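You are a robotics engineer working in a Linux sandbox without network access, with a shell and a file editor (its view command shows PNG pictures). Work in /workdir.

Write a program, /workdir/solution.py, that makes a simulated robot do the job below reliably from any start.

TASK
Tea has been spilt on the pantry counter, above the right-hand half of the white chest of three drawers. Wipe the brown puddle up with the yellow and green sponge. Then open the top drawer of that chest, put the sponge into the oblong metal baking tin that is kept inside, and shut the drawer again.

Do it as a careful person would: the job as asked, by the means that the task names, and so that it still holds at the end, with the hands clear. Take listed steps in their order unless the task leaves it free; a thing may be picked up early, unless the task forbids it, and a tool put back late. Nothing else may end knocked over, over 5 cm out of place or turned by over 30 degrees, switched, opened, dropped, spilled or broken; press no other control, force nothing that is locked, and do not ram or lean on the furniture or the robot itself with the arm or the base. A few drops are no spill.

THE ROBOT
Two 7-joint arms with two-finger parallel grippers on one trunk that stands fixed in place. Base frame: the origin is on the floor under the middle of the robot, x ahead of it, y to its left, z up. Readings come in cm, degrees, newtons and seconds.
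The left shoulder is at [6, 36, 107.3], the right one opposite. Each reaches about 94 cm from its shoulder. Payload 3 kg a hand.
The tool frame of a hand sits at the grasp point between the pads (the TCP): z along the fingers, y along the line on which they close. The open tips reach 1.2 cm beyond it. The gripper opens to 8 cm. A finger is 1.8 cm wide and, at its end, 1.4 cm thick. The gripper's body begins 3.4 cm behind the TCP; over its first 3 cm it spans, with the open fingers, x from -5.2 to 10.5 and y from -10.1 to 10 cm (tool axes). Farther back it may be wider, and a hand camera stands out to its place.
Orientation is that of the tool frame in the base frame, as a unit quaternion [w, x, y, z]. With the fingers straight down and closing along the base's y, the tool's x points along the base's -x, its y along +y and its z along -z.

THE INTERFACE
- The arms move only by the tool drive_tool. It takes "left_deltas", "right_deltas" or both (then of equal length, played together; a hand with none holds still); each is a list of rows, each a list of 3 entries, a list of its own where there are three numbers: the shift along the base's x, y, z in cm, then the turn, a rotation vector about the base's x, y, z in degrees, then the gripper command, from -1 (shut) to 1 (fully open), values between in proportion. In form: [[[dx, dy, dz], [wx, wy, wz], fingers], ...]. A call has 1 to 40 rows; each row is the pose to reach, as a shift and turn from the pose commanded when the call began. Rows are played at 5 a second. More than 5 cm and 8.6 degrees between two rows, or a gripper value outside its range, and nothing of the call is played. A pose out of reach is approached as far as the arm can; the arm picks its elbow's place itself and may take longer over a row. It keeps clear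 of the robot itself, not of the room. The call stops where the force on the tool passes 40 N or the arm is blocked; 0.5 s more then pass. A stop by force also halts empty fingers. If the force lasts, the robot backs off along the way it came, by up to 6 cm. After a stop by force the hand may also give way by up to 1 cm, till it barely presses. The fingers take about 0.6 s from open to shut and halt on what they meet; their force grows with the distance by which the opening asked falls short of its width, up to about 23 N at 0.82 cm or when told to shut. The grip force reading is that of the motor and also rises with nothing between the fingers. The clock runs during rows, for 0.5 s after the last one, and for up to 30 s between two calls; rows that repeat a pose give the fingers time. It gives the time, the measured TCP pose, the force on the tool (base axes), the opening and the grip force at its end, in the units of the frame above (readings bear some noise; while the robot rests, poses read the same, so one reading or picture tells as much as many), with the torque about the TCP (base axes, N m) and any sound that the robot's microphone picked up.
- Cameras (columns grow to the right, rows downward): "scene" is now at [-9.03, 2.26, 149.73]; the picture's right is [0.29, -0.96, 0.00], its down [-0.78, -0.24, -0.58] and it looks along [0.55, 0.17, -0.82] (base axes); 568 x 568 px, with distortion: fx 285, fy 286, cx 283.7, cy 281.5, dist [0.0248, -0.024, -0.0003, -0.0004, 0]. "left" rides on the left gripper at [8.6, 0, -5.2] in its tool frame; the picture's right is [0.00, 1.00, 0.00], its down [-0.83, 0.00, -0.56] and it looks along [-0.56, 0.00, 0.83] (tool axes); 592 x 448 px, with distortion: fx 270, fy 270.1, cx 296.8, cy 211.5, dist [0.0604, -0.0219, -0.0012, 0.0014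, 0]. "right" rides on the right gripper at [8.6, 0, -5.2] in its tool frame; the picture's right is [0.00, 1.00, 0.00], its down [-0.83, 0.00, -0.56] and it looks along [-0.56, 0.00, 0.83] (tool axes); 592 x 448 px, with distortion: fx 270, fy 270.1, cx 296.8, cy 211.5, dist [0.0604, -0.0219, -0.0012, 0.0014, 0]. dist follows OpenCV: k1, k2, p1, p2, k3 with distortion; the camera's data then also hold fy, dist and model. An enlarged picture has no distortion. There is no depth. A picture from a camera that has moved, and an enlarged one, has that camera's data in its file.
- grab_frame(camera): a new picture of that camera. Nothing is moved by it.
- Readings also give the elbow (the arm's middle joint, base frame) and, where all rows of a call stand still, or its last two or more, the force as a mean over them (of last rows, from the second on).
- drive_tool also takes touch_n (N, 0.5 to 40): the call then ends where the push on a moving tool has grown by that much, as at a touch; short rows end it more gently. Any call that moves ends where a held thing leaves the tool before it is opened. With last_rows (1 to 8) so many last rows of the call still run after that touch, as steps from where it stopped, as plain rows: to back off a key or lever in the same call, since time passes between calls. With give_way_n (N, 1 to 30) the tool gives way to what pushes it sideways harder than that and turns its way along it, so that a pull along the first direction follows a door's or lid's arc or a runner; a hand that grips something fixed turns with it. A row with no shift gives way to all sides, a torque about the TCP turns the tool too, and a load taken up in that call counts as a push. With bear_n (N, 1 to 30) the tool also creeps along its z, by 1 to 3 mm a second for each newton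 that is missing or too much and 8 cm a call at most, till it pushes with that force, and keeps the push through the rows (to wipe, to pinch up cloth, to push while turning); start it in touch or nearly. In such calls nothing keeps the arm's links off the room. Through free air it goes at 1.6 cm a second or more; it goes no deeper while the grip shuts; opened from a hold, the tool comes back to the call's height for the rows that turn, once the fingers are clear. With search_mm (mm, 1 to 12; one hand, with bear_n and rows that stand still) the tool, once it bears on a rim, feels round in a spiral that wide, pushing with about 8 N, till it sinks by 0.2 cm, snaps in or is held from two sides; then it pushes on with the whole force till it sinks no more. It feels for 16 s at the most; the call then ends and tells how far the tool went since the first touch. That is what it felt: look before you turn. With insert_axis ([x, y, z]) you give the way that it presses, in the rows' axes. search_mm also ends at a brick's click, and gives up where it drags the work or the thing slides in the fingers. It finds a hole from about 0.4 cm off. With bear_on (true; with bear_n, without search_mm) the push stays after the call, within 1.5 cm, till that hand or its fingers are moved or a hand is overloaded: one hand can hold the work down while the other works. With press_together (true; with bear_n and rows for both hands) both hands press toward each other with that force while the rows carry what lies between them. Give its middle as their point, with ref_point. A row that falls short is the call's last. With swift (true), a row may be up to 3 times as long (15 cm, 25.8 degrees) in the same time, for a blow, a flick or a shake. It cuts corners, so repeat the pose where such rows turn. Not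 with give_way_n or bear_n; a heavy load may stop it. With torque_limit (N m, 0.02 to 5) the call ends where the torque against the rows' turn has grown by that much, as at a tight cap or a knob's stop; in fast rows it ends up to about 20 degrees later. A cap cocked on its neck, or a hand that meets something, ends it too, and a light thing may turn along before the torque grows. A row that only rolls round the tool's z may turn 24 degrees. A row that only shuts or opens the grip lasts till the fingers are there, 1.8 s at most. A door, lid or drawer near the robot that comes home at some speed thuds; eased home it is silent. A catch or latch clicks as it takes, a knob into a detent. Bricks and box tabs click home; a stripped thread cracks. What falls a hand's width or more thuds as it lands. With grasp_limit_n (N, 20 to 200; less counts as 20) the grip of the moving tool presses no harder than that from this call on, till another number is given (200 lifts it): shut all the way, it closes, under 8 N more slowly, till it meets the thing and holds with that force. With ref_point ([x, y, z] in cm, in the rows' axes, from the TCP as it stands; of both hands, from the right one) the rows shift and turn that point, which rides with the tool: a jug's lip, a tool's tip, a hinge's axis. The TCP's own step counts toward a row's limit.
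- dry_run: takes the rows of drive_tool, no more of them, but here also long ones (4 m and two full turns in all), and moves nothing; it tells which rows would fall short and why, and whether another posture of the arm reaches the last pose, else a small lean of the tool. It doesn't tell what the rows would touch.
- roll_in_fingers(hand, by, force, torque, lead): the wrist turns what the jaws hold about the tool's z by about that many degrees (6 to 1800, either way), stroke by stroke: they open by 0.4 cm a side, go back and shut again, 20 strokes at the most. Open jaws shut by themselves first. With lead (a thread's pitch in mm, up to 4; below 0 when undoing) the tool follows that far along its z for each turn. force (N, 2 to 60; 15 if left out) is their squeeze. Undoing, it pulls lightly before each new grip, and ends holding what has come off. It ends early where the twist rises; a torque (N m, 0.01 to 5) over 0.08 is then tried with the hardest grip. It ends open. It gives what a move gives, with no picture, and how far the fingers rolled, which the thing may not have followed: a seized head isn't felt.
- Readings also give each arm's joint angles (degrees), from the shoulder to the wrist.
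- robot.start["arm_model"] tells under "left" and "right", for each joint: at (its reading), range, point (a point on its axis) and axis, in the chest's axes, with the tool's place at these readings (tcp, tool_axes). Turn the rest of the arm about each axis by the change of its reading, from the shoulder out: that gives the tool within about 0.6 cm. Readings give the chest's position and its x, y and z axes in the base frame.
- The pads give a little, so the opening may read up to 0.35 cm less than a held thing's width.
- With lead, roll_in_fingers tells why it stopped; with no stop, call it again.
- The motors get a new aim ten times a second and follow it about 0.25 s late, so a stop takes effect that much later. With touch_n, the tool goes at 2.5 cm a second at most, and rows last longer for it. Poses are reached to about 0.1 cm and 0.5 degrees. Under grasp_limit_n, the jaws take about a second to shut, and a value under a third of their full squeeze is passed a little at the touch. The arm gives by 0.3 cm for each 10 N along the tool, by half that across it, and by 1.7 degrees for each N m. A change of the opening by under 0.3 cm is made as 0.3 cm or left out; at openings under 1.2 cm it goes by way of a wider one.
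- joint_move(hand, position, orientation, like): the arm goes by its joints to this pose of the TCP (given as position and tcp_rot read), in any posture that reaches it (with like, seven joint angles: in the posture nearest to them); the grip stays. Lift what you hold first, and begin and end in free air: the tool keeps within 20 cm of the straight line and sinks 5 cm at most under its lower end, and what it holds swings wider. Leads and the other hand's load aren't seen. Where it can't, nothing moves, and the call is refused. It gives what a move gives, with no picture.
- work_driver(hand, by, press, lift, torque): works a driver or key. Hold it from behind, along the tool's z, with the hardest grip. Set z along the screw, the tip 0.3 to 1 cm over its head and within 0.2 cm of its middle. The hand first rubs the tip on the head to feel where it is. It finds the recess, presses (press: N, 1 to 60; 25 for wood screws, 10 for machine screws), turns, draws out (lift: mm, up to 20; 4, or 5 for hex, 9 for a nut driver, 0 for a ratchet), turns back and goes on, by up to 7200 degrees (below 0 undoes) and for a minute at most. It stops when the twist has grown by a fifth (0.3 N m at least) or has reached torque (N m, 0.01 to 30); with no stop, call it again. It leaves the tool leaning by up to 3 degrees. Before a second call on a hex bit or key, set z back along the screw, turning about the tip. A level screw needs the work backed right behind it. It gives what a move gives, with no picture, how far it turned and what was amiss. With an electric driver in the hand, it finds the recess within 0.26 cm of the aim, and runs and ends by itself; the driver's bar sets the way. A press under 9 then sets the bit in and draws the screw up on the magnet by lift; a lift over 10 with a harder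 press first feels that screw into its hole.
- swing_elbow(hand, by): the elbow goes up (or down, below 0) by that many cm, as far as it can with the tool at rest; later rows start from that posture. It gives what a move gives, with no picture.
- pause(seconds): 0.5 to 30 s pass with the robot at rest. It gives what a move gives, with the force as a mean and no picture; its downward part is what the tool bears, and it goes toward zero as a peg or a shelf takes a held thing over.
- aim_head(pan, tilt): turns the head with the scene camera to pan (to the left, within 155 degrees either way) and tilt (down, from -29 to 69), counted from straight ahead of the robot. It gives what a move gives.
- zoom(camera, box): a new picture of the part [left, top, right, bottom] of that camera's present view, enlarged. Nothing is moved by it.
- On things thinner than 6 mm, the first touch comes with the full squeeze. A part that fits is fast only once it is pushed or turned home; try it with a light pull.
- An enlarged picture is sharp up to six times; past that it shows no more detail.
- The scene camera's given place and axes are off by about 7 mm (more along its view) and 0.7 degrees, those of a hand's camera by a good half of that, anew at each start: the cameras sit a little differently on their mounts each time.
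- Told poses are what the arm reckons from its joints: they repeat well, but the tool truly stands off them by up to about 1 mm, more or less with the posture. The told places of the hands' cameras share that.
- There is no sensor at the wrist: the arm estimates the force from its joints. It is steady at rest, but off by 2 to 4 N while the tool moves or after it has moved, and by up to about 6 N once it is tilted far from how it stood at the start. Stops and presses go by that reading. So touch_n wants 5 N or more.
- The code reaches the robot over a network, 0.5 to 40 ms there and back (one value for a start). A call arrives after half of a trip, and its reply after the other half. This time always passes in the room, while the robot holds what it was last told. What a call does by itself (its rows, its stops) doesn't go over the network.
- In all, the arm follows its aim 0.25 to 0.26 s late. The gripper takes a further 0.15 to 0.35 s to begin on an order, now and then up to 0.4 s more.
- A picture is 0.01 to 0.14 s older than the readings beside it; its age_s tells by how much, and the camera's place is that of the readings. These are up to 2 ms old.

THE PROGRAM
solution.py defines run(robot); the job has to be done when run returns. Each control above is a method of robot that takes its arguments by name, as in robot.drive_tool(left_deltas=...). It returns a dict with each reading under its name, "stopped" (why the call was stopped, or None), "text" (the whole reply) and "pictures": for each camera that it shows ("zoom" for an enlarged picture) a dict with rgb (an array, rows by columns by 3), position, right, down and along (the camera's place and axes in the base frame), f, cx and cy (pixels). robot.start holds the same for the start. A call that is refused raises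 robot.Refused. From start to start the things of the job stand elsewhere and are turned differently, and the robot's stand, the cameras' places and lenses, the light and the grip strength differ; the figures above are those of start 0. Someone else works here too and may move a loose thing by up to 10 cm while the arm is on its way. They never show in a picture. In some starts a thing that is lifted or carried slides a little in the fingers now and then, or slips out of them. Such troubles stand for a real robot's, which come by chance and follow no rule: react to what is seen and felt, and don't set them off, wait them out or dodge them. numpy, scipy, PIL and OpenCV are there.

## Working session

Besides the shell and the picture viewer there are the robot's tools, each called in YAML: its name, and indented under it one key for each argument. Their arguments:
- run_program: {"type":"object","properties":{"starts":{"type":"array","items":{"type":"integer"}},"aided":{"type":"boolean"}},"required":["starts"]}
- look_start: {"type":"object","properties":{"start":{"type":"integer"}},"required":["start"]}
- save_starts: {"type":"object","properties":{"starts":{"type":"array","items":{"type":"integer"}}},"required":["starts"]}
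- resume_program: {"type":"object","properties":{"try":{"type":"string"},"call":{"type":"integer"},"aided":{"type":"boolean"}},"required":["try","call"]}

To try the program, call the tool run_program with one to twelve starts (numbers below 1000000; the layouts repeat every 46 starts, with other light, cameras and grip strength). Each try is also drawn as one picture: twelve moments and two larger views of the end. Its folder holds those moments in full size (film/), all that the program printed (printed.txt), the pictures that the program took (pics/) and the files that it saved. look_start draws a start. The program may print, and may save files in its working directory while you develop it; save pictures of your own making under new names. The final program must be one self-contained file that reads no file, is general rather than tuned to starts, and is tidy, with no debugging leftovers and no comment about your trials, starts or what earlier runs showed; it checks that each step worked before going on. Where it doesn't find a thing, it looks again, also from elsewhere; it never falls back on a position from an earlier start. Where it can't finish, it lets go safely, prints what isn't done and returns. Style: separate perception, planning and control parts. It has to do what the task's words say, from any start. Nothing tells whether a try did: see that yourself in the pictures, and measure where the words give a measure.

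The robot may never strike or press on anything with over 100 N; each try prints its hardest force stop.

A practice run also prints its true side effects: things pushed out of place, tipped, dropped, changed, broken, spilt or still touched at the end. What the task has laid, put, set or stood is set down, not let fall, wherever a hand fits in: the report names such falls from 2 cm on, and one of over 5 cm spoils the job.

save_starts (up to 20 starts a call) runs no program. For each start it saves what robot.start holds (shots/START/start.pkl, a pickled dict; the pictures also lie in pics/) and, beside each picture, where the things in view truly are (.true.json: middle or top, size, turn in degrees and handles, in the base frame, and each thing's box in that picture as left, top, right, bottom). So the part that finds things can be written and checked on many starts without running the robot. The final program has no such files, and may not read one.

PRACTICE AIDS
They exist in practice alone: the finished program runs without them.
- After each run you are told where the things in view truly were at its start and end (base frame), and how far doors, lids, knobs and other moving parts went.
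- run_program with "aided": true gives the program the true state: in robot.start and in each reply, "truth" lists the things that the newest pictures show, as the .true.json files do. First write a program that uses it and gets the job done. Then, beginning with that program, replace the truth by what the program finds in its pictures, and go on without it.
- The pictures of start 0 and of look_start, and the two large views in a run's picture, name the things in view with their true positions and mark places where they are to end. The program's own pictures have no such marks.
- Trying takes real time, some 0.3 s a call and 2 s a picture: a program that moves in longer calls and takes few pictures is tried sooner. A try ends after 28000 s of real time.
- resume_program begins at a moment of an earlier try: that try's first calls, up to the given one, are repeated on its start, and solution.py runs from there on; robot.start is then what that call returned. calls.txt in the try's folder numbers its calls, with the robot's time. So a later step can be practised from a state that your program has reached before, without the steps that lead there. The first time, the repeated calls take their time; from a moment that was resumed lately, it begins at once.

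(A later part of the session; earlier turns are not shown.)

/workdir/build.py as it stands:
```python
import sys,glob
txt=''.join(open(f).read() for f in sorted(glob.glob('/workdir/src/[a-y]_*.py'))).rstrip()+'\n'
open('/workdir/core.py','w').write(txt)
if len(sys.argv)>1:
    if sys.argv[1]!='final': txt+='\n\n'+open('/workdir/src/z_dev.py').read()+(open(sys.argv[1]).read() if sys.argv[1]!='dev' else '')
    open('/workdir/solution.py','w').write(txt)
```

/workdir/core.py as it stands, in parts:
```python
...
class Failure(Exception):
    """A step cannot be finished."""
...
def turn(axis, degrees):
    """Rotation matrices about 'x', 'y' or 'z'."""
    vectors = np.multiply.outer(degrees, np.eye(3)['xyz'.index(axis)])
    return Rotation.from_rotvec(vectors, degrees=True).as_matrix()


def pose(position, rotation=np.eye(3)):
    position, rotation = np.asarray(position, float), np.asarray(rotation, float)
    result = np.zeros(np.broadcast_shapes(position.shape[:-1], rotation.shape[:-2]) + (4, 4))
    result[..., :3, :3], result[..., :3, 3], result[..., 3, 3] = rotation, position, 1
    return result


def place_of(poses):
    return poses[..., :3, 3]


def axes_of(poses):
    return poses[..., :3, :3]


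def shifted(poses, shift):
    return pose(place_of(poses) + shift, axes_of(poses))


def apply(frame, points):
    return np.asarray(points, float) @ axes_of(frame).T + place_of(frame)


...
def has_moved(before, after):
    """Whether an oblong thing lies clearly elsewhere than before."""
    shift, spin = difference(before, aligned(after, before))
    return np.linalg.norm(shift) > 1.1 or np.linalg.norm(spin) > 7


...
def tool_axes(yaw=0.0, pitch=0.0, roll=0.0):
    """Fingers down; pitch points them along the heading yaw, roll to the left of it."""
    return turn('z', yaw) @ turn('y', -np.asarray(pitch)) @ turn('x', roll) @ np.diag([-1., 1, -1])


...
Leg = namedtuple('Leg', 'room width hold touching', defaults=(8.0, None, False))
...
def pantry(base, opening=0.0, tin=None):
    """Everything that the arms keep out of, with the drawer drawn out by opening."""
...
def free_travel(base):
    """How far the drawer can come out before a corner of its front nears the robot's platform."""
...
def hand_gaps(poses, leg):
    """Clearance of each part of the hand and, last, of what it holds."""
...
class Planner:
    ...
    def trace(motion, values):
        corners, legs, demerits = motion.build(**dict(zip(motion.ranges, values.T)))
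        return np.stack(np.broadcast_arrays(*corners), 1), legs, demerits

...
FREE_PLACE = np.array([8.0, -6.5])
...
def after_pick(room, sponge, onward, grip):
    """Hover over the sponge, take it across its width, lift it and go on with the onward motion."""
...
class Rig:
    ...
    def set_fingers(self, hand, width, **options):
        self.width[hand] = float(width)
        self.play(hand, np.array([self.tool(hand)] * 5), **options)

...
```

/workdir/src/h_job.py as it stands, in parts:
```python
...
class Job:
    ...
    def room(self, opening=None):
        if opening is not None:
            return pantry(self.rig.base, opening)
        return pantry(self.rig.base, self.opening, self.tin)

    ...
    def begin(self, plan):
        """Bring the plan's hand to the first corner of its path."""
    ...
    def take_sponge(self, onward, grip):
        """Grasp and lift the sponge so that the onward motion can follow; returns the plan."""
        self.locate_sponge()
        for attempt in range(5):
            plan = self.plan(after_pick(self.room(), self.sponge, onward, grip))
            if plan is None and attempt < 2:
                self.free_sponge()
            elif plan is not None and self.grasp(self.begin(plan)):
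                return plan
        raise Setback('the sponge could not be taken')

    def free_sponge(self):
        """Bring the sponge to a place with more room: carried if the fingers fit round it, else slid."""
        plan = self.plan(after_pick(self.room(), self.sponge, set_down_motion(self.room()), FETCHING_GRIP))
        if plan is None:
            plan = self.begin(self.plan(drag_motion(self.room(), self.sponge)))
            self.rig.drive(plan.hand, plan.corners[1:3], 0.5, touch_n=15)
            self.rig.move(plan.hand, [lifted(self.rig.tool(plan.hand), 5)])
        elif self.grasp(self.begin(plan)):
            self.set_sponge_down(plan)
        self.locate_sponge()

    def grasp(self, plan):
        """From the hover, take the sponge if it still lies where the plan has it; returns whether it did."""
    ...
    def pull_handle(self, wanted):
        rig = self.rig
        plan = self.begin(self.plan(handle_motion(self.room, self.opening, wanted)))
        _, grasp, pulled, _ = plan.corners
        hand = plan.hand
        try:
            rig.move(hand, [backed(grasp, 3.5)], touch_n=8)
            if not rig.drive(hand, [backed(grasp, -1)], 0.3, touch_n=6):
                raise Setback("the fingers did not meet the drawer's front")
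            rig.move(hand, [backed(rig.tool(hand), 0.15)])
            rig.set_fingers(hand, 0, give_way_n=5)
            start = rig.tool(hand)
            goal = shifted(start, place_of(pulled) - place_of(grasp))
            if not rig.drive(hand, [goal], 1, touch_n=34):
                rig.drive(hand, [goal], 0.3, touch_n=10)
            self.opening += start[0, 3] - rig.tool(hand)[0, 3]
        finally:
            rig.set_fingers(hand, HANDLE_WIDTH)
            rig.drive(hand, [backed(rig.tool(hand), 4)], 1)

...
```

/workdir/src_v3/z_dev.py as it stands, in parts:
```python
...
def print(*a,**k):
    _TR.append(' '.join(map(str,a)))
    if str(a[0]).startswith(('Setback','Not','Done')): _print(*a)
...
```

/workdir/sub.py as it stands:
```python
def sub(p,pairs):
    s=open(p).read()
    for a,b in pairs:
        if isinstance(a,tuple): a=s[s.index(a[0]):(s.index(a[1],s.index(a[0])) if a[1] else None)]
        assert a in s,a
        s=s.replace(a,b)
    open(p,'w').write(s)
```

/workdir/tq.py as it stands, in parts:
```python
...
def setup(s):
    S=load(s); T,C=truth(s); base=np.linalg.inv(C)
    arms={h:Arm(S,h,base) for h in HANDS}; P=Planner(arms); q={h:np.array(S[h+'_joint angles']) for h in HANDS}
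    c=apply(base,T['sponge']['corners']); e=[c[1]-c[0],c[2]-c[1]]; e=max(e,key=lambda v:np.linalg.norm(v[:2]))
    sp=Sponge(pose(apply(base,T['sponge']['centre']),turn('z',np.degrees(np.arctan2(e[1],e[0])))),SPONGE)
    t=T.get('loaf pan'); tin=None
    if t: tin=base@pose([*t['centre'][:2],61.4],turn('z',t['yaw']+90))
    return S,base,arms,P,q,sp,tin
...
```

```bash
cd /workdir && grep -n "plan\|force\|stopped\|opening\|touch_n': 34\|touch_n': 10}" runs/024_start21/trace.txt | sed -E 's/ q\[[^]]*\]//' | cut -c1-200 | sed -n 6,40p; echo; awk '{a[NR]=$0; if($0~/ stow$/)l=NR} END{for(i=l;i<=l+30;i++)print a[i]}' runs/024_start65/trace.txt | sed -E 's/ q\[[^]]*\]//' | cut -c1-150 | grep -v follow; grep -h "tea .*cm2" runs/024*/trace.txt
```

```text
40:plan right wipe 0.0 in 1s (6.4 -13.1 91.8|0.43 0.08 -0.90|10) (6.8 -6.7 91.8|0.43 0.08 -0.90|10) (6.8 -6.5 91.8|0.46 0.00 -0.89|0) (6.8 -6.5 89.8|0.46 0.00 -0.89|0) (6.8 -6.5 96.8|0.46 0.00 -0.89|0
44:  #29 66s r (6.8 -6.5 90.0|0.45 0.00 -0.89|-0) w3.2/9.4 F[0, -1, 0] {'touch_n': 5} stopped in row 6 (right hand): the force on the tool changed by as muc
47:plan right views 0.4 in 0s (-4.8 -14.0 105.0|0.18 -0.00 -0.98|-1) (-4.8 -14.0 105.0|0.18 -0.00 -0.98|-1)
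52:plan right pull_handle 22.0 in 1s (-4.8 20.3 72.6|0.89 -0.00 -0.45|-90) (0.6 20.3 69.9|0.89 -0.00 -0.45|-90) (-8.4 20.3 69.9|0.89 -0.00 -0.45|-90) (-12.0 20.3 71.7|0.89 -0.00 -0.45|-90)
53:plan left pull_handle 21.2 in 1s (-4.8 20.3 72.6|0.89 0.00 -0.45|-90) (0.6 20.3 69.9|0.89 0.00 -0.45|-90) (-8.4 20.3 69.9|0.89 0.00 -0.45|-90) (-12.0 20.3 71.7|0.89 0.00 -0.45|-90)
57:  #42 91s r (1.0 20.4 69.7|0.89 -0.01 -0.46|-90) w2.2/0.0 F[-1, -2, -2] {'touch_n': 6} stopped in row 15 (right hand): the force on the tool changed by as mu
59:  #44 93s r (1.2 20.3 70.0|0.89 -0.01 -0.45|-90) w1.1/34.7 F[-1, -2, -2] {'give_way_n': 5} stopped in row 1 (right hand): the force on the tool passed its limit 
61:  #46 98s r (-7.1 20.4 70.1|0.89 -0.01 -0.45|-90) w1.1/34.7 F[12, 2, -2] {'touch_n': 34} 
62:  #46 98s r (-7.1 20.4 70.1|0.89 -0.01 -0.45|-90) w1.1/34.7 F[12, 2, -2] {'touch_n': 34} 
64:  #47 99s r (-7.7 20.4 70.1|0.89 -0.01 -0.45|-90) w1.1/35.0 F[13, 2, 4] {'touch_n': 10} 
67:plan right views 3.0 in 0s (-13.8 -20.4 96.2|-0.18 -0.01 -0.98|3) (-13.8 -20.4 96.2|-0.18 -0.01 -0.98|3)
68:plan left views 9.8 in 0s (-12.7 -11.0 93.1|-0.08 0.01 -1.00|-7) (-12.7 -11.0 93.1|-0.08 0.01 -1.00|-7)
72:  opening 8.500000000000009
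73:plan right hook_front 8.1 in 1s (-1.3 20.4 82.8|0.35 -0.00 -0.94|-0) (-1.3 20.4 77.8|0.35 -0.00 -0.94|-0) (-23.2 20.4 77.8|0.35 -0.00 -0.94|-0) (-21.7 20.4 77.8|0.35 -0.00 -0.94|-0) (-21.7 20.4 83.
74:plan left hook_front 7.2 in 1s (-1.3 1.4 82.8|0.35 -0.00 -0.94|-1) (-1.3 1.4 77.8|0.35 -0.00 -0.94|-1) (-23.2 1.4 77.8|0.35 -0.00 -0.94|-1) (-21.7 1.4 77.8|0.35 -0.00 -0.94|-1) (-21.7 1.4 83.8|0.35
79:  #61 137s r (-22.8 20.5 77.9|0.34 -0.00 -0.94|-0) w0.0/27.4 F[13, 4, 2] {'touch_n': 34} 
80:  #62 138s r (-22.8 20.5 77.9|0.34 -0.00 -0.94|-1) w0.0/26.6 F[2, 0, 1] {'touch_n': 10} stopped in row 2 (right hand): the force on the tool changed by as muc
82:plan right views 2.2 in 0s (-13.8 -20.1 96.0|-0.17 0.00 -0.99|-1) (-13.8 -20.1 96.0|-0.17 0.00 -0.99|-1)
83:plan left views 9.9 in 0s (-12.7 -11.0 93.1|-0.08 0.01 -1.00|-7) (-12.7 -11.0 93.1|-0.08 0.01 -1.00|-7)
87:  opening 29.50000000000003
91:plan right views 0.2 in 0s (-5.0 -14.1 104.9|0.19 -0.00 -0.98|-1) (-5.0 -14.1 104.9|0.19 -0.00 -0.98|-1)
96:plan right take_sponge 10.9 in 9s (5.9 -6.7 97.0|0.15 -0.00 -0.99|-0) (5.9 -6.7 90.0|0.15 -0.00 -0.99|-0) (5.9 -6.7 95.9|0.15 -0.00 -0.99|-0) (-6.6 -18.0 92.3|0.14 -0.01 -0.99|-0) (-6.6 -18.0 72.8|
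131:plan right views 0.8 in 0s (-14.0 -20.5 95.8|-0.16 0.00 -0.99|-1) (-14.0 -20.5 95.8|-0.16 0.00 -0.99|-1)
137:plan right shut_drawer 4.9 in 2s (-30.5 9.5 80.5|0.31 -0.00 -0.95|-1) (-30.5 9.5 76.5|0.31 -0.00 -0.95|-1) (-28.0 9.5 76.5|0.31 -0.00 -0.95|-1) (-10.8 9.5 76.5|0.71 -0.01 -0.70|-1) (1.2 9.5 76.5|0
143:  #112 252s r (-0.7 9.4 76.5|0.70 -0.01 -0.71|-0) w0.0/27.3 F[-13, -6, -2] {'touch_n': 34} 
148:plan right views 2.8 in 0s (-4.9 -14.2 104.9|0.19 0.02 -0.98|5) (-4.9 -14.2 104.9|0.19 0.02 -0.98|5)
149:plan left views 4.1 in 0s (-5.9 -7.3 105.3|0.24 -0.08 -0.97|-18) (-5.9 -7.3 105.3|0.24 -0.08 -0.97|-18)
153:  opening -0.09999999999999831

  view 13 #75 right stow
  tin (0.10 -26.30 61.40 yaw -1.5)
  TRUTH sponge #76 [ -7.5 -17.   74. ]
  #76 191s r (-6.6 -16.7 77.4|0.62 -0.47 -0.64|164) w3.1/8.3 F[-2, 2, 0] {'touch_n': 9} 
  TRUTH sponge #77 [ -4.7 -25.3  74. ]
  #77 195s r (-3.8 -25.0 77.4|0.62 -0.46 -0.64|163) w3.1/8.7 F[-3, 3, 0] {'touch_n': 9} 
  TRUTH sponge #78 [ -4.9 -25.4  66.8]
  #78 199s r (-3.9 -25.1 70.1|0.62 -0.46 -0.64|163) w3.1/8.6 F[-2, 0, 2] {'touch_n': 6} 
  #79 201s r (-3.9 -25.2 70.1|0.62 -0.46 -0.64|163) w5.4/3.6 F[-2, 0, 2]  
  #80 203s r (-3.9 -25.2 70.1|0.62 -0.46 -0.64|163) w5.8/2.1 F[-2, 0, 2]  
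  #81 205s r (-3.9 -25.2 70.1|0.62 -0.46 -0.64|163) w6.2/1.0 F[-2, 0, 2]  
  #82 207s r (-3.9 -25.2 70.1|0.62 -0.46 -0.64|163) w6.6/0.1 F[-2, 0, 2]  
  #83 209s r (-3.9 -25.2 70.1|0.62 -0.46 -0.64|163) w7.0/0.1 F[-2, 0, 2]  
  #84 209s r (-3.9 -25.2 70.1|0.62 -0.46 -0.64|163) w7.0/0.0 F[-2, 0, 2]  
  TRUTH sponge #85 [ -1.4 -26.   65.1]
  #85 211s r (-3.9 -25.2 70.1|0.62 -0.46 -0.64|163) w7.7/0.0 F[-2, 0, 2]  
  #86 212s r (-3.7 -25.0 71.2|0.62 -0.46 -0.64|163) w7.7/0.0 F[-1, 1, 0]  
  #87 214s r (-3.7 -25.0 71.2|0.62 -0.46 -0.64|163) w8.0/0.0 F[-1, 1, 0]  
  #88 215s r (-3.8 -24.8 72.0|0.62 -0.46 -0.64|164) w8.0/0.0 F[-2, 0, -1]  
  #89 216s r (-3.8 -24.8 72.0|0.62 -0.46 -0.64|164) w8.0/0.1 F[-3, 0, -1]  
  #90 218s r (-3.7 -24.7 73.0|0.62 -0.46 -0.64|163) w8.0/0.1 F[-2, 0, -1]  
  #91 219s r (-3.7 -24.7 73.0|0.62 -0.46 -0.64|163) w8.0/0.0 F[-2, 0, -1]  
  #92 225s r (-6.6 -16.6 98.1|0.61 -0.46 -0.64|164) w8.0/0.1 F[-2, 2, -2]  
plan right views 0.7 in 0s (-15.2 -20.0 95.7|-0.13 -0.01 -0.99|3) (-15.2 -20.0 95.7|-0.13 -0.01 -0.99|3)
  #96 230s r (-15.3 -20.0 95.7|-0.13 -0.00 -0.99|3) w8.0/0.1 F[-1, 0, 1]  
  view 14 #97 right views
  tin (0.10 -26.10 61.40 yaw -0.8)
  in tin True
plan right shut_drawer 1.6 in 2s (-30.3 -5.9 79.8|0.59 0.01 -0.81|1) (-30.3 -5.9 75.8|0.59 0.01 -0.81|1) (-27.8 -5.9 75.8|0.59 0.01 -0.81|1) (-10.8 -5
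  tea 52.8 cm2 (array([  5.4, -21.2]), array([ 15.3, -14.2]))
  tea 0.0 cm2 
  tea 54.0 cm2 (array([  5.4, -21.2]), array([ 15.1, -14.2]))
  tea 0.0 cm2 
  tea 52.8 cm2 (array([  5.4, -21.2]), array([ 15.1, -14.2]))
  tea 0.0 cm2 
  tea 52.0 cm2 (array([  5.5, -21.4]), array([ 15.3, -14.3]))
  tea 0.0 cm2 
  tea 54.0 cm2 (array([  5.4, -21.2]), array([ 15.3, -14.2]))
  tea 0.0 cm2 
  tea 52.0 cm2 (array([  5.4, -21.1]), array([ 15.1, -14.2]))
  tea 0.0 cm2 
  tea 49.2 cm2 (array([  5.5, -21.1]), array([ 15. , -14.3]))
  tea 0.0 cm2 
  tea 52.9 cm2 (array([  5.4, -21.2]), array([ 15.1, -14.2]))
  tea 0.0 cm2 
```

```bash
cd /workdir && for d in runs/02[134]*; do grep -B2 "give_way_n" $d/trace.txt | sed -E 's/ q\[[^]]*\]//; s/\{.*//; s/^ *#[0-9]+ [0-9]+s//' | tr '\n' ' ' | cut -c1-200; echo; done | grep -v '^$' | head -24
```

```text
 r (0.9 -20.3 70.0|0.97 0.05 -0.22|-87) w2.2/0.1 F[0, 2, -3]   r (0.8 -20.3 70.0|0.97 0.05 -0.22|-87) w2.2/0.0 F[1, 2, -3]    r (0.8 -20.3 70.1|0.97 0.05 -0.22|-87) w1.0/24.4 F[1, 2, -2]  
 r (1.0 -20.2 70.0|0.97 0.05 -0.23|-87) w2.2/0.0 F[1, 5, 0]   r (0.8 -20.2 70.0|0.97 0.05 -0.23|-87) w2.2/0.1 F[2, 3, 0]    r (0.9 -20.2 70.0|0.97 0.05 -0.23|-87) w1.0/25.4 F[3, 2, 1]  
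 l (0.8 -20.4 70.0|0.97 -0.08 -0.24|-95) w2.2/0.0 F[-1, -1, -1]   l (0.6 -20.4 70.0|0.97 -0.09 -0.24|-95) w2.2/0.2 F[1, -1, -1]    l (0.7 -20.4 70.1|0.97 -0.08 -0.24|-95) w1.0/42.5 F[3, 0, 1]  
 r (0.5 20.3 70.0|0.92 -0.03 -0.40|88) w2.2/0.0 F[1, 7, 3]   r (0.4 20.3 70.0|0.92 -0.03 -0.40|88) w2.2/0.1 F[1, 7, 2]    r (0.4 20.3 70.0|0.91 -0.03 -0.41|88) w1.1/43.5 F[2, 7, 4]  
 r (0.9 -20.2 69.9|0.96 0.10 -0.25|-85) w2.2/0.1 F[1, -1, -1]   r (0.8 -20.2 70.0|0.96 0.10 -0.25|-85) w2.2/0.1 F[1, 0, -2]    r (0.8 -20.2 70.1|0.96 0.10 -0.25|-85) w1.1/33.7 F[3, 0, 1]  
 r (0.9 -20.3 69.9|0.97 0.05 -0.22|-87) w2.2/0.1 F[-1, 0, 1]   r (0.8 -20.3 70.0|0.97 0.05 -0.22|-87) w2.2/0.2 F[-1, 1, 0]    r (0.8 -20.3 70.0|0.97 0.05 -0.22|-87) w1.0/31.2 F[0, 1, 1]  
 r (0.8 -20.3 70.0|0.97 0.05 -0.23|-87) w2.2/0.2 F[-1, -8, 3]   r (0.6 -20.3 70.0|0.97 0.05 -0.23|-87) w2.2/0.0 F[0, -8, 3]    r (0.9 -20.2 69.9|0.97 0.05 -0.23|-87) w0.0/25.1 F[2, -7, 4]  
 r (0.8 -20.2 70.0|0.97 0.05 -0.22|-87) w2.2/0.0 F[-3, 0, -2]   r (0.7 -20.2 70.1|0.97 0.05 -0.23|-87) w2.2/0.0 F[-2, 0, -2]    r (1.0 -20.1 70.0|0.97 0.05 -0.22|-87) w0.0/18.3 F[2, -1, -3]  
 r (1.2 -20.3 70.0|0.97 0.05 -0.23|-87) w2.2/0.1 F[0, -1, 0]   r (1.1 -20.3 70.0|0.97 0.05 -0.23|-87) w2.2/0.1 F[1, -2, 0]    r (1.4 -20.2 69.9|0.97 0.05 -0.23|-87) w0.0/31.5 F[6, -2, -2]  
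 l (0.8 -20.3 70.1|0.97 -0.08 -0.24|-95) w2.2/0.1 F[-1, -1, -1]   l (0.6 -20.3 70.1|0.97 -0.08 -0.24|-95) w2.2/0.0 F[0, -1, 0]    l (0.7 -20.3 70.1|0.97 -0.08 -0.24|-95) w1.0/42.0 F[2, -1, 1]  
 r (0.5 20.3 69.9|0.92 -0.03 -0.39|88) w2.2/0.0 F[0, 7, 4]   r (0.4 20.3 70.0|0.92 -0.03 -0.39|88) w2.2/0.1 F[1, 7, 3]    r (0.5 20.3 70.0|0.91 -0.03 -0.40|89) w1.1/44.9 F[3, 7, 5]  
 r (0.9 -20.3 70.0|0.97 0.05 -0.23|-87) w2.2/0.0 F[-1, 0, 0]   r (0.8 -20.3 70.0|0.97 0.05 -0.23|-87) w2.2/0.0 F[0, 0, 0]    r (0.8 -20.3 70.0|0.97 0.05 -0.23|-87) w1.0/31.2 F[0, 1, 0]  
 r (1.0 -20.3 69.9|0.97 0.05 -0.23|-87) w2.2/0.1 F[-3, -5, 0]   r (0.9 -20.2 70.1|0.97 0.05 -0.23|-87) w2.2/0.1 F[-3, -5, -1]    r (1.1 -20.2 69.9|0.97 0.04 -0.23|-88) w0.0/18.4 F[-1, -3, -1]  
 r (1.0 -20.3 69.9|0.97 0.06 -0.23|-87) w2.2/0.0 F[0, -2, -4]   r (0.9 -20.3 70.0|0.97 0.06 -0.23|-87) w2.2/0.0 F[0, -1, -3]    r (1.2 -20.3 69.9|0.97 0.05 -0.22|-87) w0.0/22.1 F[4, -3, -4]  
 r (1.1 -20.3 69.9|0.97 0.09 -0.23|-85) w2.2/0.0 F[-2, 2, 2]   r (1.0 -20.3 69.9|0.97 0.09 -0.23|-85) w2.2/0.1 F[1, 3, 2]    r (1.3 -20.3 70.0|0.97 0.08 -0.23|-85) w0.0/23.1 F[5, 0, 0]  
 r (0.8 -20.3 70.1|0.97 0.06 -0.23|-87) w2.2/0.1 F[-5, 6, -3]   r (0.7 -20.3 70.1|0.97 0.06 -0.23|-87) w2.2/0.1 F[-4, 7, -3]    r (0.8 -20.3 70.2|0.97 0.06 -0.23|-87) w1.0/26.7 F[-2, 7, 1]  
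 r (1.1 -20.3 69.9|0.97 0.05 -0.23|-87) w2.2/0.2 F[-2, -1, 0]   r (1.0 -20.3 70.0|0.97 0.05 -0.23|-87) w2.2/0.1 F[-2, -1, 0]    r (1.2 -20.3 70.0|0.97 0.05 -0.23|-87) w0.0/29.3 F[1, -2, 1]  
 r (1.0 20.4 69.7|0.89 -0.01 -0.46|-90) w2.2/0.0 F[-1, -2, -2]   r (0.9 20.3 69.7|0.89 -0.01 -0.46|-90) w2.2/0.1 F[0, -2, -2]    r (1.2 20.3 70.0|0.89 -0.01 -0.45|-90) w1.1/34.7 F[-1, -2, -2]  
 r (1.1 -20.3 69.9|0.97 0.06 -0.23|-86) w2.1/0.1 F[-1, -1, -1]   r (0.9 -20.3 70.0|0.97 0.06 -0.23|-86) w2.1/0.1 F[-1, -2, -1]    r (1.3 -20.2 70.0|0.97 0.06 -0.22|-86) w0.0/24.2 F[2, 0, 0]  
 r (0.8 -20.2 69.9|0.96 0.10 -0.26|-85) w2.2/0.0 F[-1, 1, -1]   r (0.7 -20.3 70.0|0.96 0.11 -0.26|-84) w2.2/0.0 F[-1, 2, 0]    r (0.7 -20.3 70.0|0.96 0.11 -0.26|-84) w1.1/22.0 F[0, 1, 0]  
 r (0.8 -20.3 70.0|0.97 0.05 -0.22|-87) w2.2/0.0 F[2, 0, -1]   r (0.7 -20.3 70.1|0.97 0.05 -0.22|-87) w2.2/0.0 F[3, 1, -2]    r (0.7 -20.3 70.1|0.97 0.05 -0.23|-87) w1.0/26.8 F[3, 1, -1]  
 r (1.1 -20.2 69.9|0.97 0.05 -0.22|-87) w2.2/0.0 F[-4, -1, 0]   r (1.0 -20.2 70.0|0.97 0.05 -0.22|-87) w2.2/0.0 F[-3, 0, 0]    r (1.2 -20.1 69.9|0.97 0.05 -0.22|-87) w0.0/29.3 F[1, 1, -2]  
 l (0.9 -20.6 70.0|0.93 -0.23 -0.30|-103) w2.2/0.0 F[2, 1, -1]   l (0.8 -20.5 69.9|0.92 -0.23 -0.30|-103) w2.2/0.0 F[3, 1, -1]    l (0.8 -20.5 70.1|0.93 -0.23 -0.30|-103) w1.1/43.3 F[3, 2, 2]  
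```

```bash
cd /workdir && export OMP_NUM_THREADS=1 && python3 - <<'E'
from sub import sub
sub('src/h_job.py',[("            rig.set_fingers(hand, 0, give_way_n=5)\n","            for width in 1.75, 1.3, 0:\n                rig.set_fingers(hand, width, give_way_n=5)\n")])
E
python3 build.py dev; cat > hH.py <<'E'
from tq import *
S,base,arms,P,q,sp,tin=setup(16); W=13.0; print(free_travel(base), tin[:3,3])
tin=shifted(tin,[-W,0,0]); room=pantry(base,W,tin)[1:]
rng=np.random.default_rng(int(sys.argv[1])); N=1500
leg=Leg(room,3.2)
def gap(T): return hand_gaps(T[:,None],leg)[:,0,:-1].min(1)
T=pose(np.c_[rng.uniform(-8,-2,N*8),rng.uniform(-22,-12,N*8),rng.uniform(80,95,N*8)],tool_axes(rng.uniform(-100,100,N*8),rng.uniform(0,75,N*8))@turn('z',rng.uniform(-180,180,N*8)))
T=T[gap(T)>0.3][:N]; N=len(T)
obj=lambda T:T[:,0,3]-1.0*np.abs(T[:,2,3]-70)-np.maximum(np.abs(T[:,1,3]+20)-7,0)
for it in range(2500):
    temp=0.5*(1-it/2500)+0.02
    s=rng.choice([0.15,0.4],N)[:,None]
    U=pose(place_of(T)+rng.normal(0,1,(N,3))*s,Rotation.from_rotvec(rng.normal(0,4,(N,3))*s,degrees=True).as_matrix()@axes_of(T))
    ok=(gap(U)>0.3)&(obj(U)-obj(T)>temp*np.log(rng.random(N)))
    T[ok]=U[ok]
o=obj(T)
for i in np.argsort(-o)[[0,1,2,3,5,10,20,40,80,160,320]]: print('%.1f'%o[i],place_of(T[i]).round(1),'z',T[i,:3,2].round(2),'x',T[i,:3,0].round(2),'y',T[i,:3,1].round(2),'cam',apply(T[i],[8.6,0,-6]).round(1))
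E
time python3 hH.py 0
```

```text
12.4 [ 24.99622471 -21.95566556  61.4       ]
0.9 [ 21.4 -26.2  90.5] z [ 0.54  0.12 -0.84] x [-0.15  0.99  0.04] y [0.83 0.1  0.55] cam [ 16.9 -18.4  95.9]
0.7 [ 21.1 -26.8  90.4] z [ 0.51  0.06 -0.86] x [-0.13  0.99 -0.  ] y [0.85 0.11 0.52] cam [ 17.  -18.6  95.5]
0.7 [ 21.2 -26.3  90.5] z [ 0.5   0.11 -0.86] x [-0.15  0.99  0.04] y [0.85 0.11 0.51] cam [ 16.9 -18.5  96. ]
0.7 [ 21.2 -26.6  90.5] z [ 0.51  0.09 -0.86] x [-0.13  0.99  0.02] y [0.85 0.1  0.51] cam [ 17.  -18.6  95.8]
0.7 [ 21.2 -26.4  90.6] z [ 0.53  0.11 -0.84] x [-0.12  0.99  0.06] y [0.84 0.07 0.54] cam [ 17.  -18.6  96.1]
0.6 [ 21.4 -26.1  90.8] z [ 0.56  0.14 -0.82] x [-0.16  0.99  0.05] y [0.81 0.1  0.57] cam [ 16.7 -18.4  96.2]
0.0 [ 20.3 -26.4  90.3] z [ 0.42  0.1  -0.9 ] x [-0.08  0.99  0.07] y [0.9  0.04 0.42] cam [ 17.1 -18.4  96.3]
-1.0 [ 19.6 -23.3  90.6] z [ 0.62  0.05 -0.78] x [-0.46 -0.79 -0.41] y [-0.64  0.61 -0.47] cam [ 11.9 -30.3  91.8]
-1.8 [ 18.  -27.   89.8] z [ 0.78 -0.16 -0.6 ] x [ 0.57 -0.22  0.79] y [-0.26 -0.96 -0.08] cam [ 18.2 -27.9 100.2]
-3.3 [ 16.6 -18.1  89.9] z [ 0.81  0.01 -0.58] x [0.58 0.07 0.81] y [ 0.05 -1.    0.05] cam [ 16.7 -17.6 100.4]
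-5.4 [  2.8 -19.9  78.2] z [ 0.92 -0.02 -0.4 ] x [0.4  0.   0.92] y [-0.02 -1.    0.01] cam [  0.8 -19.8  88.5]
real	0m56.957s
user	0m56.460s
sys	0m0.146s
```

```bash
cd /workdir && export OMP_NUM_THREADS=1 && sed -i 's/^obj=lambda T:T\[:,0,3\]/obj=lambda T:np.where(T[:,2,3]>82,np.minimum(T[:,0,3],-2),T[:,0,3])/' hH.py && (python3 hH.py 0 > /tmp/h0 & python3 hH.py 1 > /tmp/h1; wait; cat /tmp/h0 /tmp/h1)
```

```text
12.4 [ 24.99622471 -21.95566556  61.4       ]
-5.3 [  3.3 -22.5  78.6] z [ 0.93 -0.   -0.37] x [0.37 0.01 0.93] y [ 0.   -1.    0.01] cam [  0.9 -22.4  88.8]
-5.3 [  3.2 -26.   78.5] z [ 0.93  0.01 -0.37] x [0.37 0.04 0.93] y [ 0.02 -1.    0.03] cam [  0.9 -25.7  88.7]
-5.3 [  3.3 -22.8  78.5] z [ 0.93 -0.01 -0.37] x [ 0.37 -0.02  0.93] y [-0.02 -1.   -0.02] cam [  0.9 -22.9  88.8]
-5.3 [  3.2 -20.7  78.5] z [ 0.93 -0.   -0.38] x [ 0.38 -0.01  0.93] y [-0.   -1.   -0.01] cam [  0.9 -20.8  88.7]
-5.3 [  3.3 -22.2  78.6] z [ 0.93  0.01 -0.37] x [0.37 0.05 0.93] y [ 0.03 -1.    0.04] cam [  0.9 -21.8  88.8]
-5.3 [  3.4 -14.9  78.7] z [ 0.93  0.01 -0.36] x [ 0.36 -0.06  0.93] y [-0.02 -1.   -0.06] cam [  0.9 -15.5  88.9]
-5.3 [  3.3 -15.7  78.7] z [ 0.93  0.01 -0.37] x [0.36 0.05 0.93] y [ 0.03 -1.    0.04] cam [  0.9 -15.3  88.8]
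-5.3 [  3.2 -15.1  78.5] z [ 0.93 -0.01 -0.38] x [0.38 0.01 0.93] y [-0.   -1.    0.01] cam [  0.9 -15.   88.7]
-5.3 [  3.3 -22.1  78.6] z [ 0.93  0.   -0.37] x [ 0.37 -0.05  0.93] y [-0.02 -1.   -0.05] cam [  0.9 -22.6  88.8]
-5.4 [  2.8 -19.8  78.2] z [ 0.92 -0.05 -0.39] x [ 0.39 -0.02  0.92] y [-0.05 -1.   -0.  ] cam [  0.7 -19.8  88.5]
-5.5 [  2.6 -20.1  78.1] z [ 0.91 -0.07 -0.4 ] x [0.4  0.02 0.91] y [-0.05 -1.    0.04] cam [  0.6 -19.5  88.3]
12.4 [ 24.99622471 -21.95566556  61.4       ]
-5.3 [  3.5 -22.7  78.7] z [ 0.93 -0.   -0.36] x [ 0.36 -0.04  0.93] y [-0.02 -1.   -0.04] cam [  0.9 -23.   88.9]
-5.3 [  3.3 -22.2  78.5] z [ 0.93  0.01 -0.37] x [ 0.37 -0.02  0.93] y [-0.   -1.   -0.02] cam [  0.9 -22.3  88.8]
-5.3 [  3.3 -21.   78.5] z [ 0.93  0.   -0.37] x [ 0.37 -0.02  0.93] y [-0.01 -1.   -0.02] cam [  0.9 -21.2  88.8]
-5.3 [  3.4 -21.6  78.7] z [ 0.93 -0.01 -0.36] x [ 0.36 -0.    0.93] y [-0.01 -1.   -0.  ] cam [  0.9 -21.6  88.9]
-5.3 [  3.2 -14.2  78.5] z [ 0.93  0.   -0.37] x [ 0.37 -0.04  0.93] y [-0.01 -1.   -0.04] cam [  0.9 -14.5  88.7]
-5.3 [  3.5 -14.1  78.8] z [ 0.94  0.01 -0.35] x [ 0.35 -0.02  0.93] y [ 0.   -1.   -0.02] cam [  0.9 -14.4  89. ]
-5.3 [  3.2 -13.7  78.6] z [ 0.93 -0.   -0.37] x [ 0.37 -0.02  0.93] y [-0.01 -1.   -0.02] cam [  0.8 -13.9  88.8]
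-5.3 [  3.5 -18.9  78.9] z [ 0.94 -0.01 -0.35] x [ 0.35 -0.02  0.94] y [-0.01 -1.   -0.01] cam [  0.9 -19.   89. ]
-5.4 [  3.4 -24.5  78.8] z [ 0.93 -0.   -0.36] x [0.36 0.05 0.93] y [ 0.02 -1.    0.05] cam [  0.9 -24.   89. ]
-5.4 [  3.4 -22.6  78.8] z [ 0.94  0.01 -0.35] x [ 0.35 -0.05  0.93] y [-0.01 -1.   -0.05] cam [  0.8 -23.   89. ]
-5.5 [  3.4 -13.6  78.9] z [ 0.93  0.04 -0.36] x [0.36 0.02 0.93] y [ 0.04 -1.    0.01] cam [  0.9 -13.7  89.1]
```

```bash
cd /workdir && cat > sl.py <<'E'
import re,glob,sys,numpy as np
for d in sorted(glob.glob('runs/0*')):
    if int(d[5:8])<int(sys.argv[1]): continue
    try: L=open(d+'/trace.txt').read().split('\n')
    except OSError: continue
    sp=None; holds=[]; cur=[]; odd=[]; pend=None
    for x in L:
        m=re.match(r'\s+TRUTH (sponge|loaf pan) #(\d+) \[(.*)\]',x)
        if m and m.group(1)=='sponge': pend=(m.group(2),np.array(m.group(3).split(),float)); old=sp; sp=pend[1]
        m=re.match(r'\s+#(\d+) \d+s (\w) \(([^|]*)\|.* w([\d.]+)/([\d.]+)',x)
        if m:
            w,f=float(m.group(4)),float(m.group(5)); p=np.array(m.group(3).split(),float)
            if 2.5<w<4 and f>3:
                if pend and pend[0]==m.group(1): cur.append(np.linalg.norm(p-sp))
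            else:
                if cur: holds.append('%.1f-%.1f'%(min(cur),max(cur))); cur=[]
                if pend and pend[0]==m.group(1) and sp[2]>85: odd.append((m.group(1),sp.tolist()))
            pend=None
    print(d[5:],holds,odd)
E
python3 sl.py 20
```

```text
020_start13 ['1.3-1.8', '0.8-1.1', '0.8-1.2', '0.7-1.1', '0.8-1.1', '0.9-1.2', '0.8-1.2', '0.8-1.1', '0.8-1.2', '0.8-1.2', '0.7-1.0'] [('209', [7.9, -6.5, 91.7])]
020_start4 ['1.3-1.8', '2.2-2.4', '2.5-2.7', '3.5-3.6'] []
020_start6 ['1.5-1.8', '3.5-3.7'] []
020_start7 ['3.2-3.4', '1.2-1.6', '3.5-3.7'] [('19', [8.6, -4.9, 90.0]), ('20', [9.1, -1.6, 89.1])]
021_start10 ['0.8-1.1', '1.2-1.3', '1.0-1.2', '1.0-1.2', '1.1-1.3', '1.2-1.3', '0.9-1.2', '1.0-1.2', '0.9-1.2', '0.9-1.2'] [('38', [7.8, -6.4, 89.1])]
021_start11 ['1.6-1.9', '1.6-1.6'] []
021_start12 ['2.3-2.4', '1.6-1.9', '3.6-3.7'] []
021_start13 ['1.4-1.8', '3.3-3.4'] []
021_start14 ['0.8-1.5'] []
021_start15 ['1.3-1.7', '1.5-1.5'] []
021_start19 ['1.1-1.8', '3.5-3.5'] []
021_start20 ['1.6-2.0', '3.5-3.6'] []
021_start24 ['1.6-2.0', '1.7-1.8'] []
021_start9 ['1.5-1.9', '1.5-1.6'] []
023_start13 ['1.5-1.8', '0.8-1.2', '3.6-3.7'] []
023_start14 ['0.9-1.4', '1.4-1.4'] []
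023_start19 ['0.9-1.5', '3.6-3.6'] []
023_start28 ['1.3-1.7', '3.0-3.2'] []
023_start29 ['1.7-2.1', '2.6-2.8'] []
023_start4 ['1.5-1.9', '1.7-1.8'] []
024_start17 ['2.5-2.7', '1.7-1.9', '3.5-3.6'] []
024_start18 ['1.5-1.9', '2.2-2.3'] []
024_start21 ['1.5-1.8', '2.4-2.4'] []
024_start22 ['1.2-1.6', '3.4-3.6'] []
024_start23 ['1.5-1.9', '3.6-3.8'] []
024_start5 ['1.5-1.9', '1.6-1.7'] []
024_start65 ['1.0-1.6', '3.5-3.5'] []
024_start75 ['1.6-2.0', '3.6-3.6'] []
```

```bash
cd /workdir && export OMP_NUM_THREADS=1 && python3 - <<'E'
from sub import sub
sub('src/h_job.py',[(("        for attempt in range(5):\n            plan = self.plan(after_pick","    def free_sponge"),'''        for _ in range(8):
            plan = self.plan(after_pick(self.room(), self.sponge, onward, grip))
            if plan is None and has_moved(pose([*FREE_PLACE, self.sponge.pose[2, 3]]), self.sponge.pose):
                self.free_sponge()
            elif plan is not None and self.grasp(self.begin(plan)):
                return plan
        raise Failure('neither hand finds a way to take the sponge there')

''')])
E
python3 build.py dev; sed -n '/plan.*free_sponge/,+32p' runs/020_start7/trace.txt | sed -E 's/ q\[[^]]*\]//' | cut -c1-260 | grep -v follow | head -40
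```

```text
plan right free_sponge None
plan left free_sponge None
plan right free_sponge 7.9 in 1s (11.0 -0.7 95.9|0.45 0.20 -0.87|22) (11.0 -0.7 90.9|0.45 0.20 -0.87|22) (6.8 -6.5 90.9|0.45 0.20 -0.87|22) (6.8 -6.5 95.9|0.45 0.20 -0.87|22)
plan left free_sponge 0.5 in 1s (12.1 -0.8 95.9|0.03 0.02 -1.00|-80) (12.1 -0.8 90.9|0.03 0.02 -1.00|-80) (7.9 -6.5 90.9|0.03 0.02 -1.00|-80) (7.9 -6.5 95.9|0.03 0.02 -1.00|-80)
  #18 48s l (12.1 -0.9 95.9|0.03 0.02 -1.00|-80) w1.0/0.0 F[0, 0, -1]  
  TRUTH sponge #19 [ 8.6 -4.9 90. ]
  #19 54s l (8.1 -6.6 91.5|0.03 0.02 -1.00|-80) w0.9/0.0 F[2, 0, 8] {'touch_n': 15} 
  TRUTH sponge #20 [ 9.1 -1.6 89.1]
  #20 55s l (8.0 -6.5 95.8|0.03 0.02 -1.00|-79) w1.0/0.1 F[0, 1, 0]  
plan left views 0.5 in 0s (-5.4 -14.0 104.8|0.21 -0.01 -0.98|-3) (-5.4 -14.0 104.8|0.21 -0.01 -0.98|-3)
  #24 61s l (-5.4 -14.1 104.7|0.21 -0.01 -0.98|-3) w8.0/0.1 F[-1, 1, 0]  
  view 5 #25 left views
  sponge ('(9.09 -1.35 89.10 yaw 173.8)', array([9. , 6.2, 3.2]))
plan left take_sponge None
plan right take_sponge None
plan left free_sponge 1.0 in 2s (6.2 -1.0 96.8|0.26 -0.03 -0.97|-6) (6.2 -1.0 89.8|0.48 -0.05 -0.88|-6) (6.2 -1.0 93.0|0.48 -0.05 -0.88|-6) (5.2 -6.9 93.0|0.48 -0.05 -0.88|-6) (5.1 -6.5 91.8|0.48 -0.00 -0.88|-0) (5.1 -6.5 89.8|0.48 -0.00 -0.88|-0) (5.1 -6.5 96
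  #27 76s l (6.3 -1.0 96.8|0.26 -0.02 -0.97|-6) w7.6/0.0 F[-1, 0, -1]  
  view 6 #28 left grasp
  sponge ('(8.94 -1.51 89.10 yaw 174.6)', array([9. , 6.2, 3.2]))
  #29 80s l (6.1 -1.2 89.7|0.47 -0.05 -0.88|-6) w7.6/0.1 F[-1, 0, 0] {'touch_n': 7} 
  view 7 #30 left grasp
  match 0.91
  #31 83s l (6.0 -1.3 89.8|0.47 -0.05 -0.88|-6) w3.3/9.2 F[-1, 0, 2]  
  TRUTH sponge #32 [ 9.4 -1.4 91.9]
  #32 84s l (6.2 -1.1 92.9|0.48 -0.04 -0.88|-6) w3.2/9.1 F[-1, 0, -1]  
  TRUTH sponge #33 [ 8.3 -6.5 90.8]
  #33 86s l (5.1 -6.5 91.8|0.48 -0.01 -0.88|-0) w3.2/8.8 F[-2, 0, -1]  
  TRUTH sponge #34 [ 8.3 -6.5 89.2]
  #34 88s l (5.2 -6.5 89.9|0.48 -0.00 -0.88|0) w3.2/9.4 F[-2, 0, 2] {'touch_n': 5} 
```

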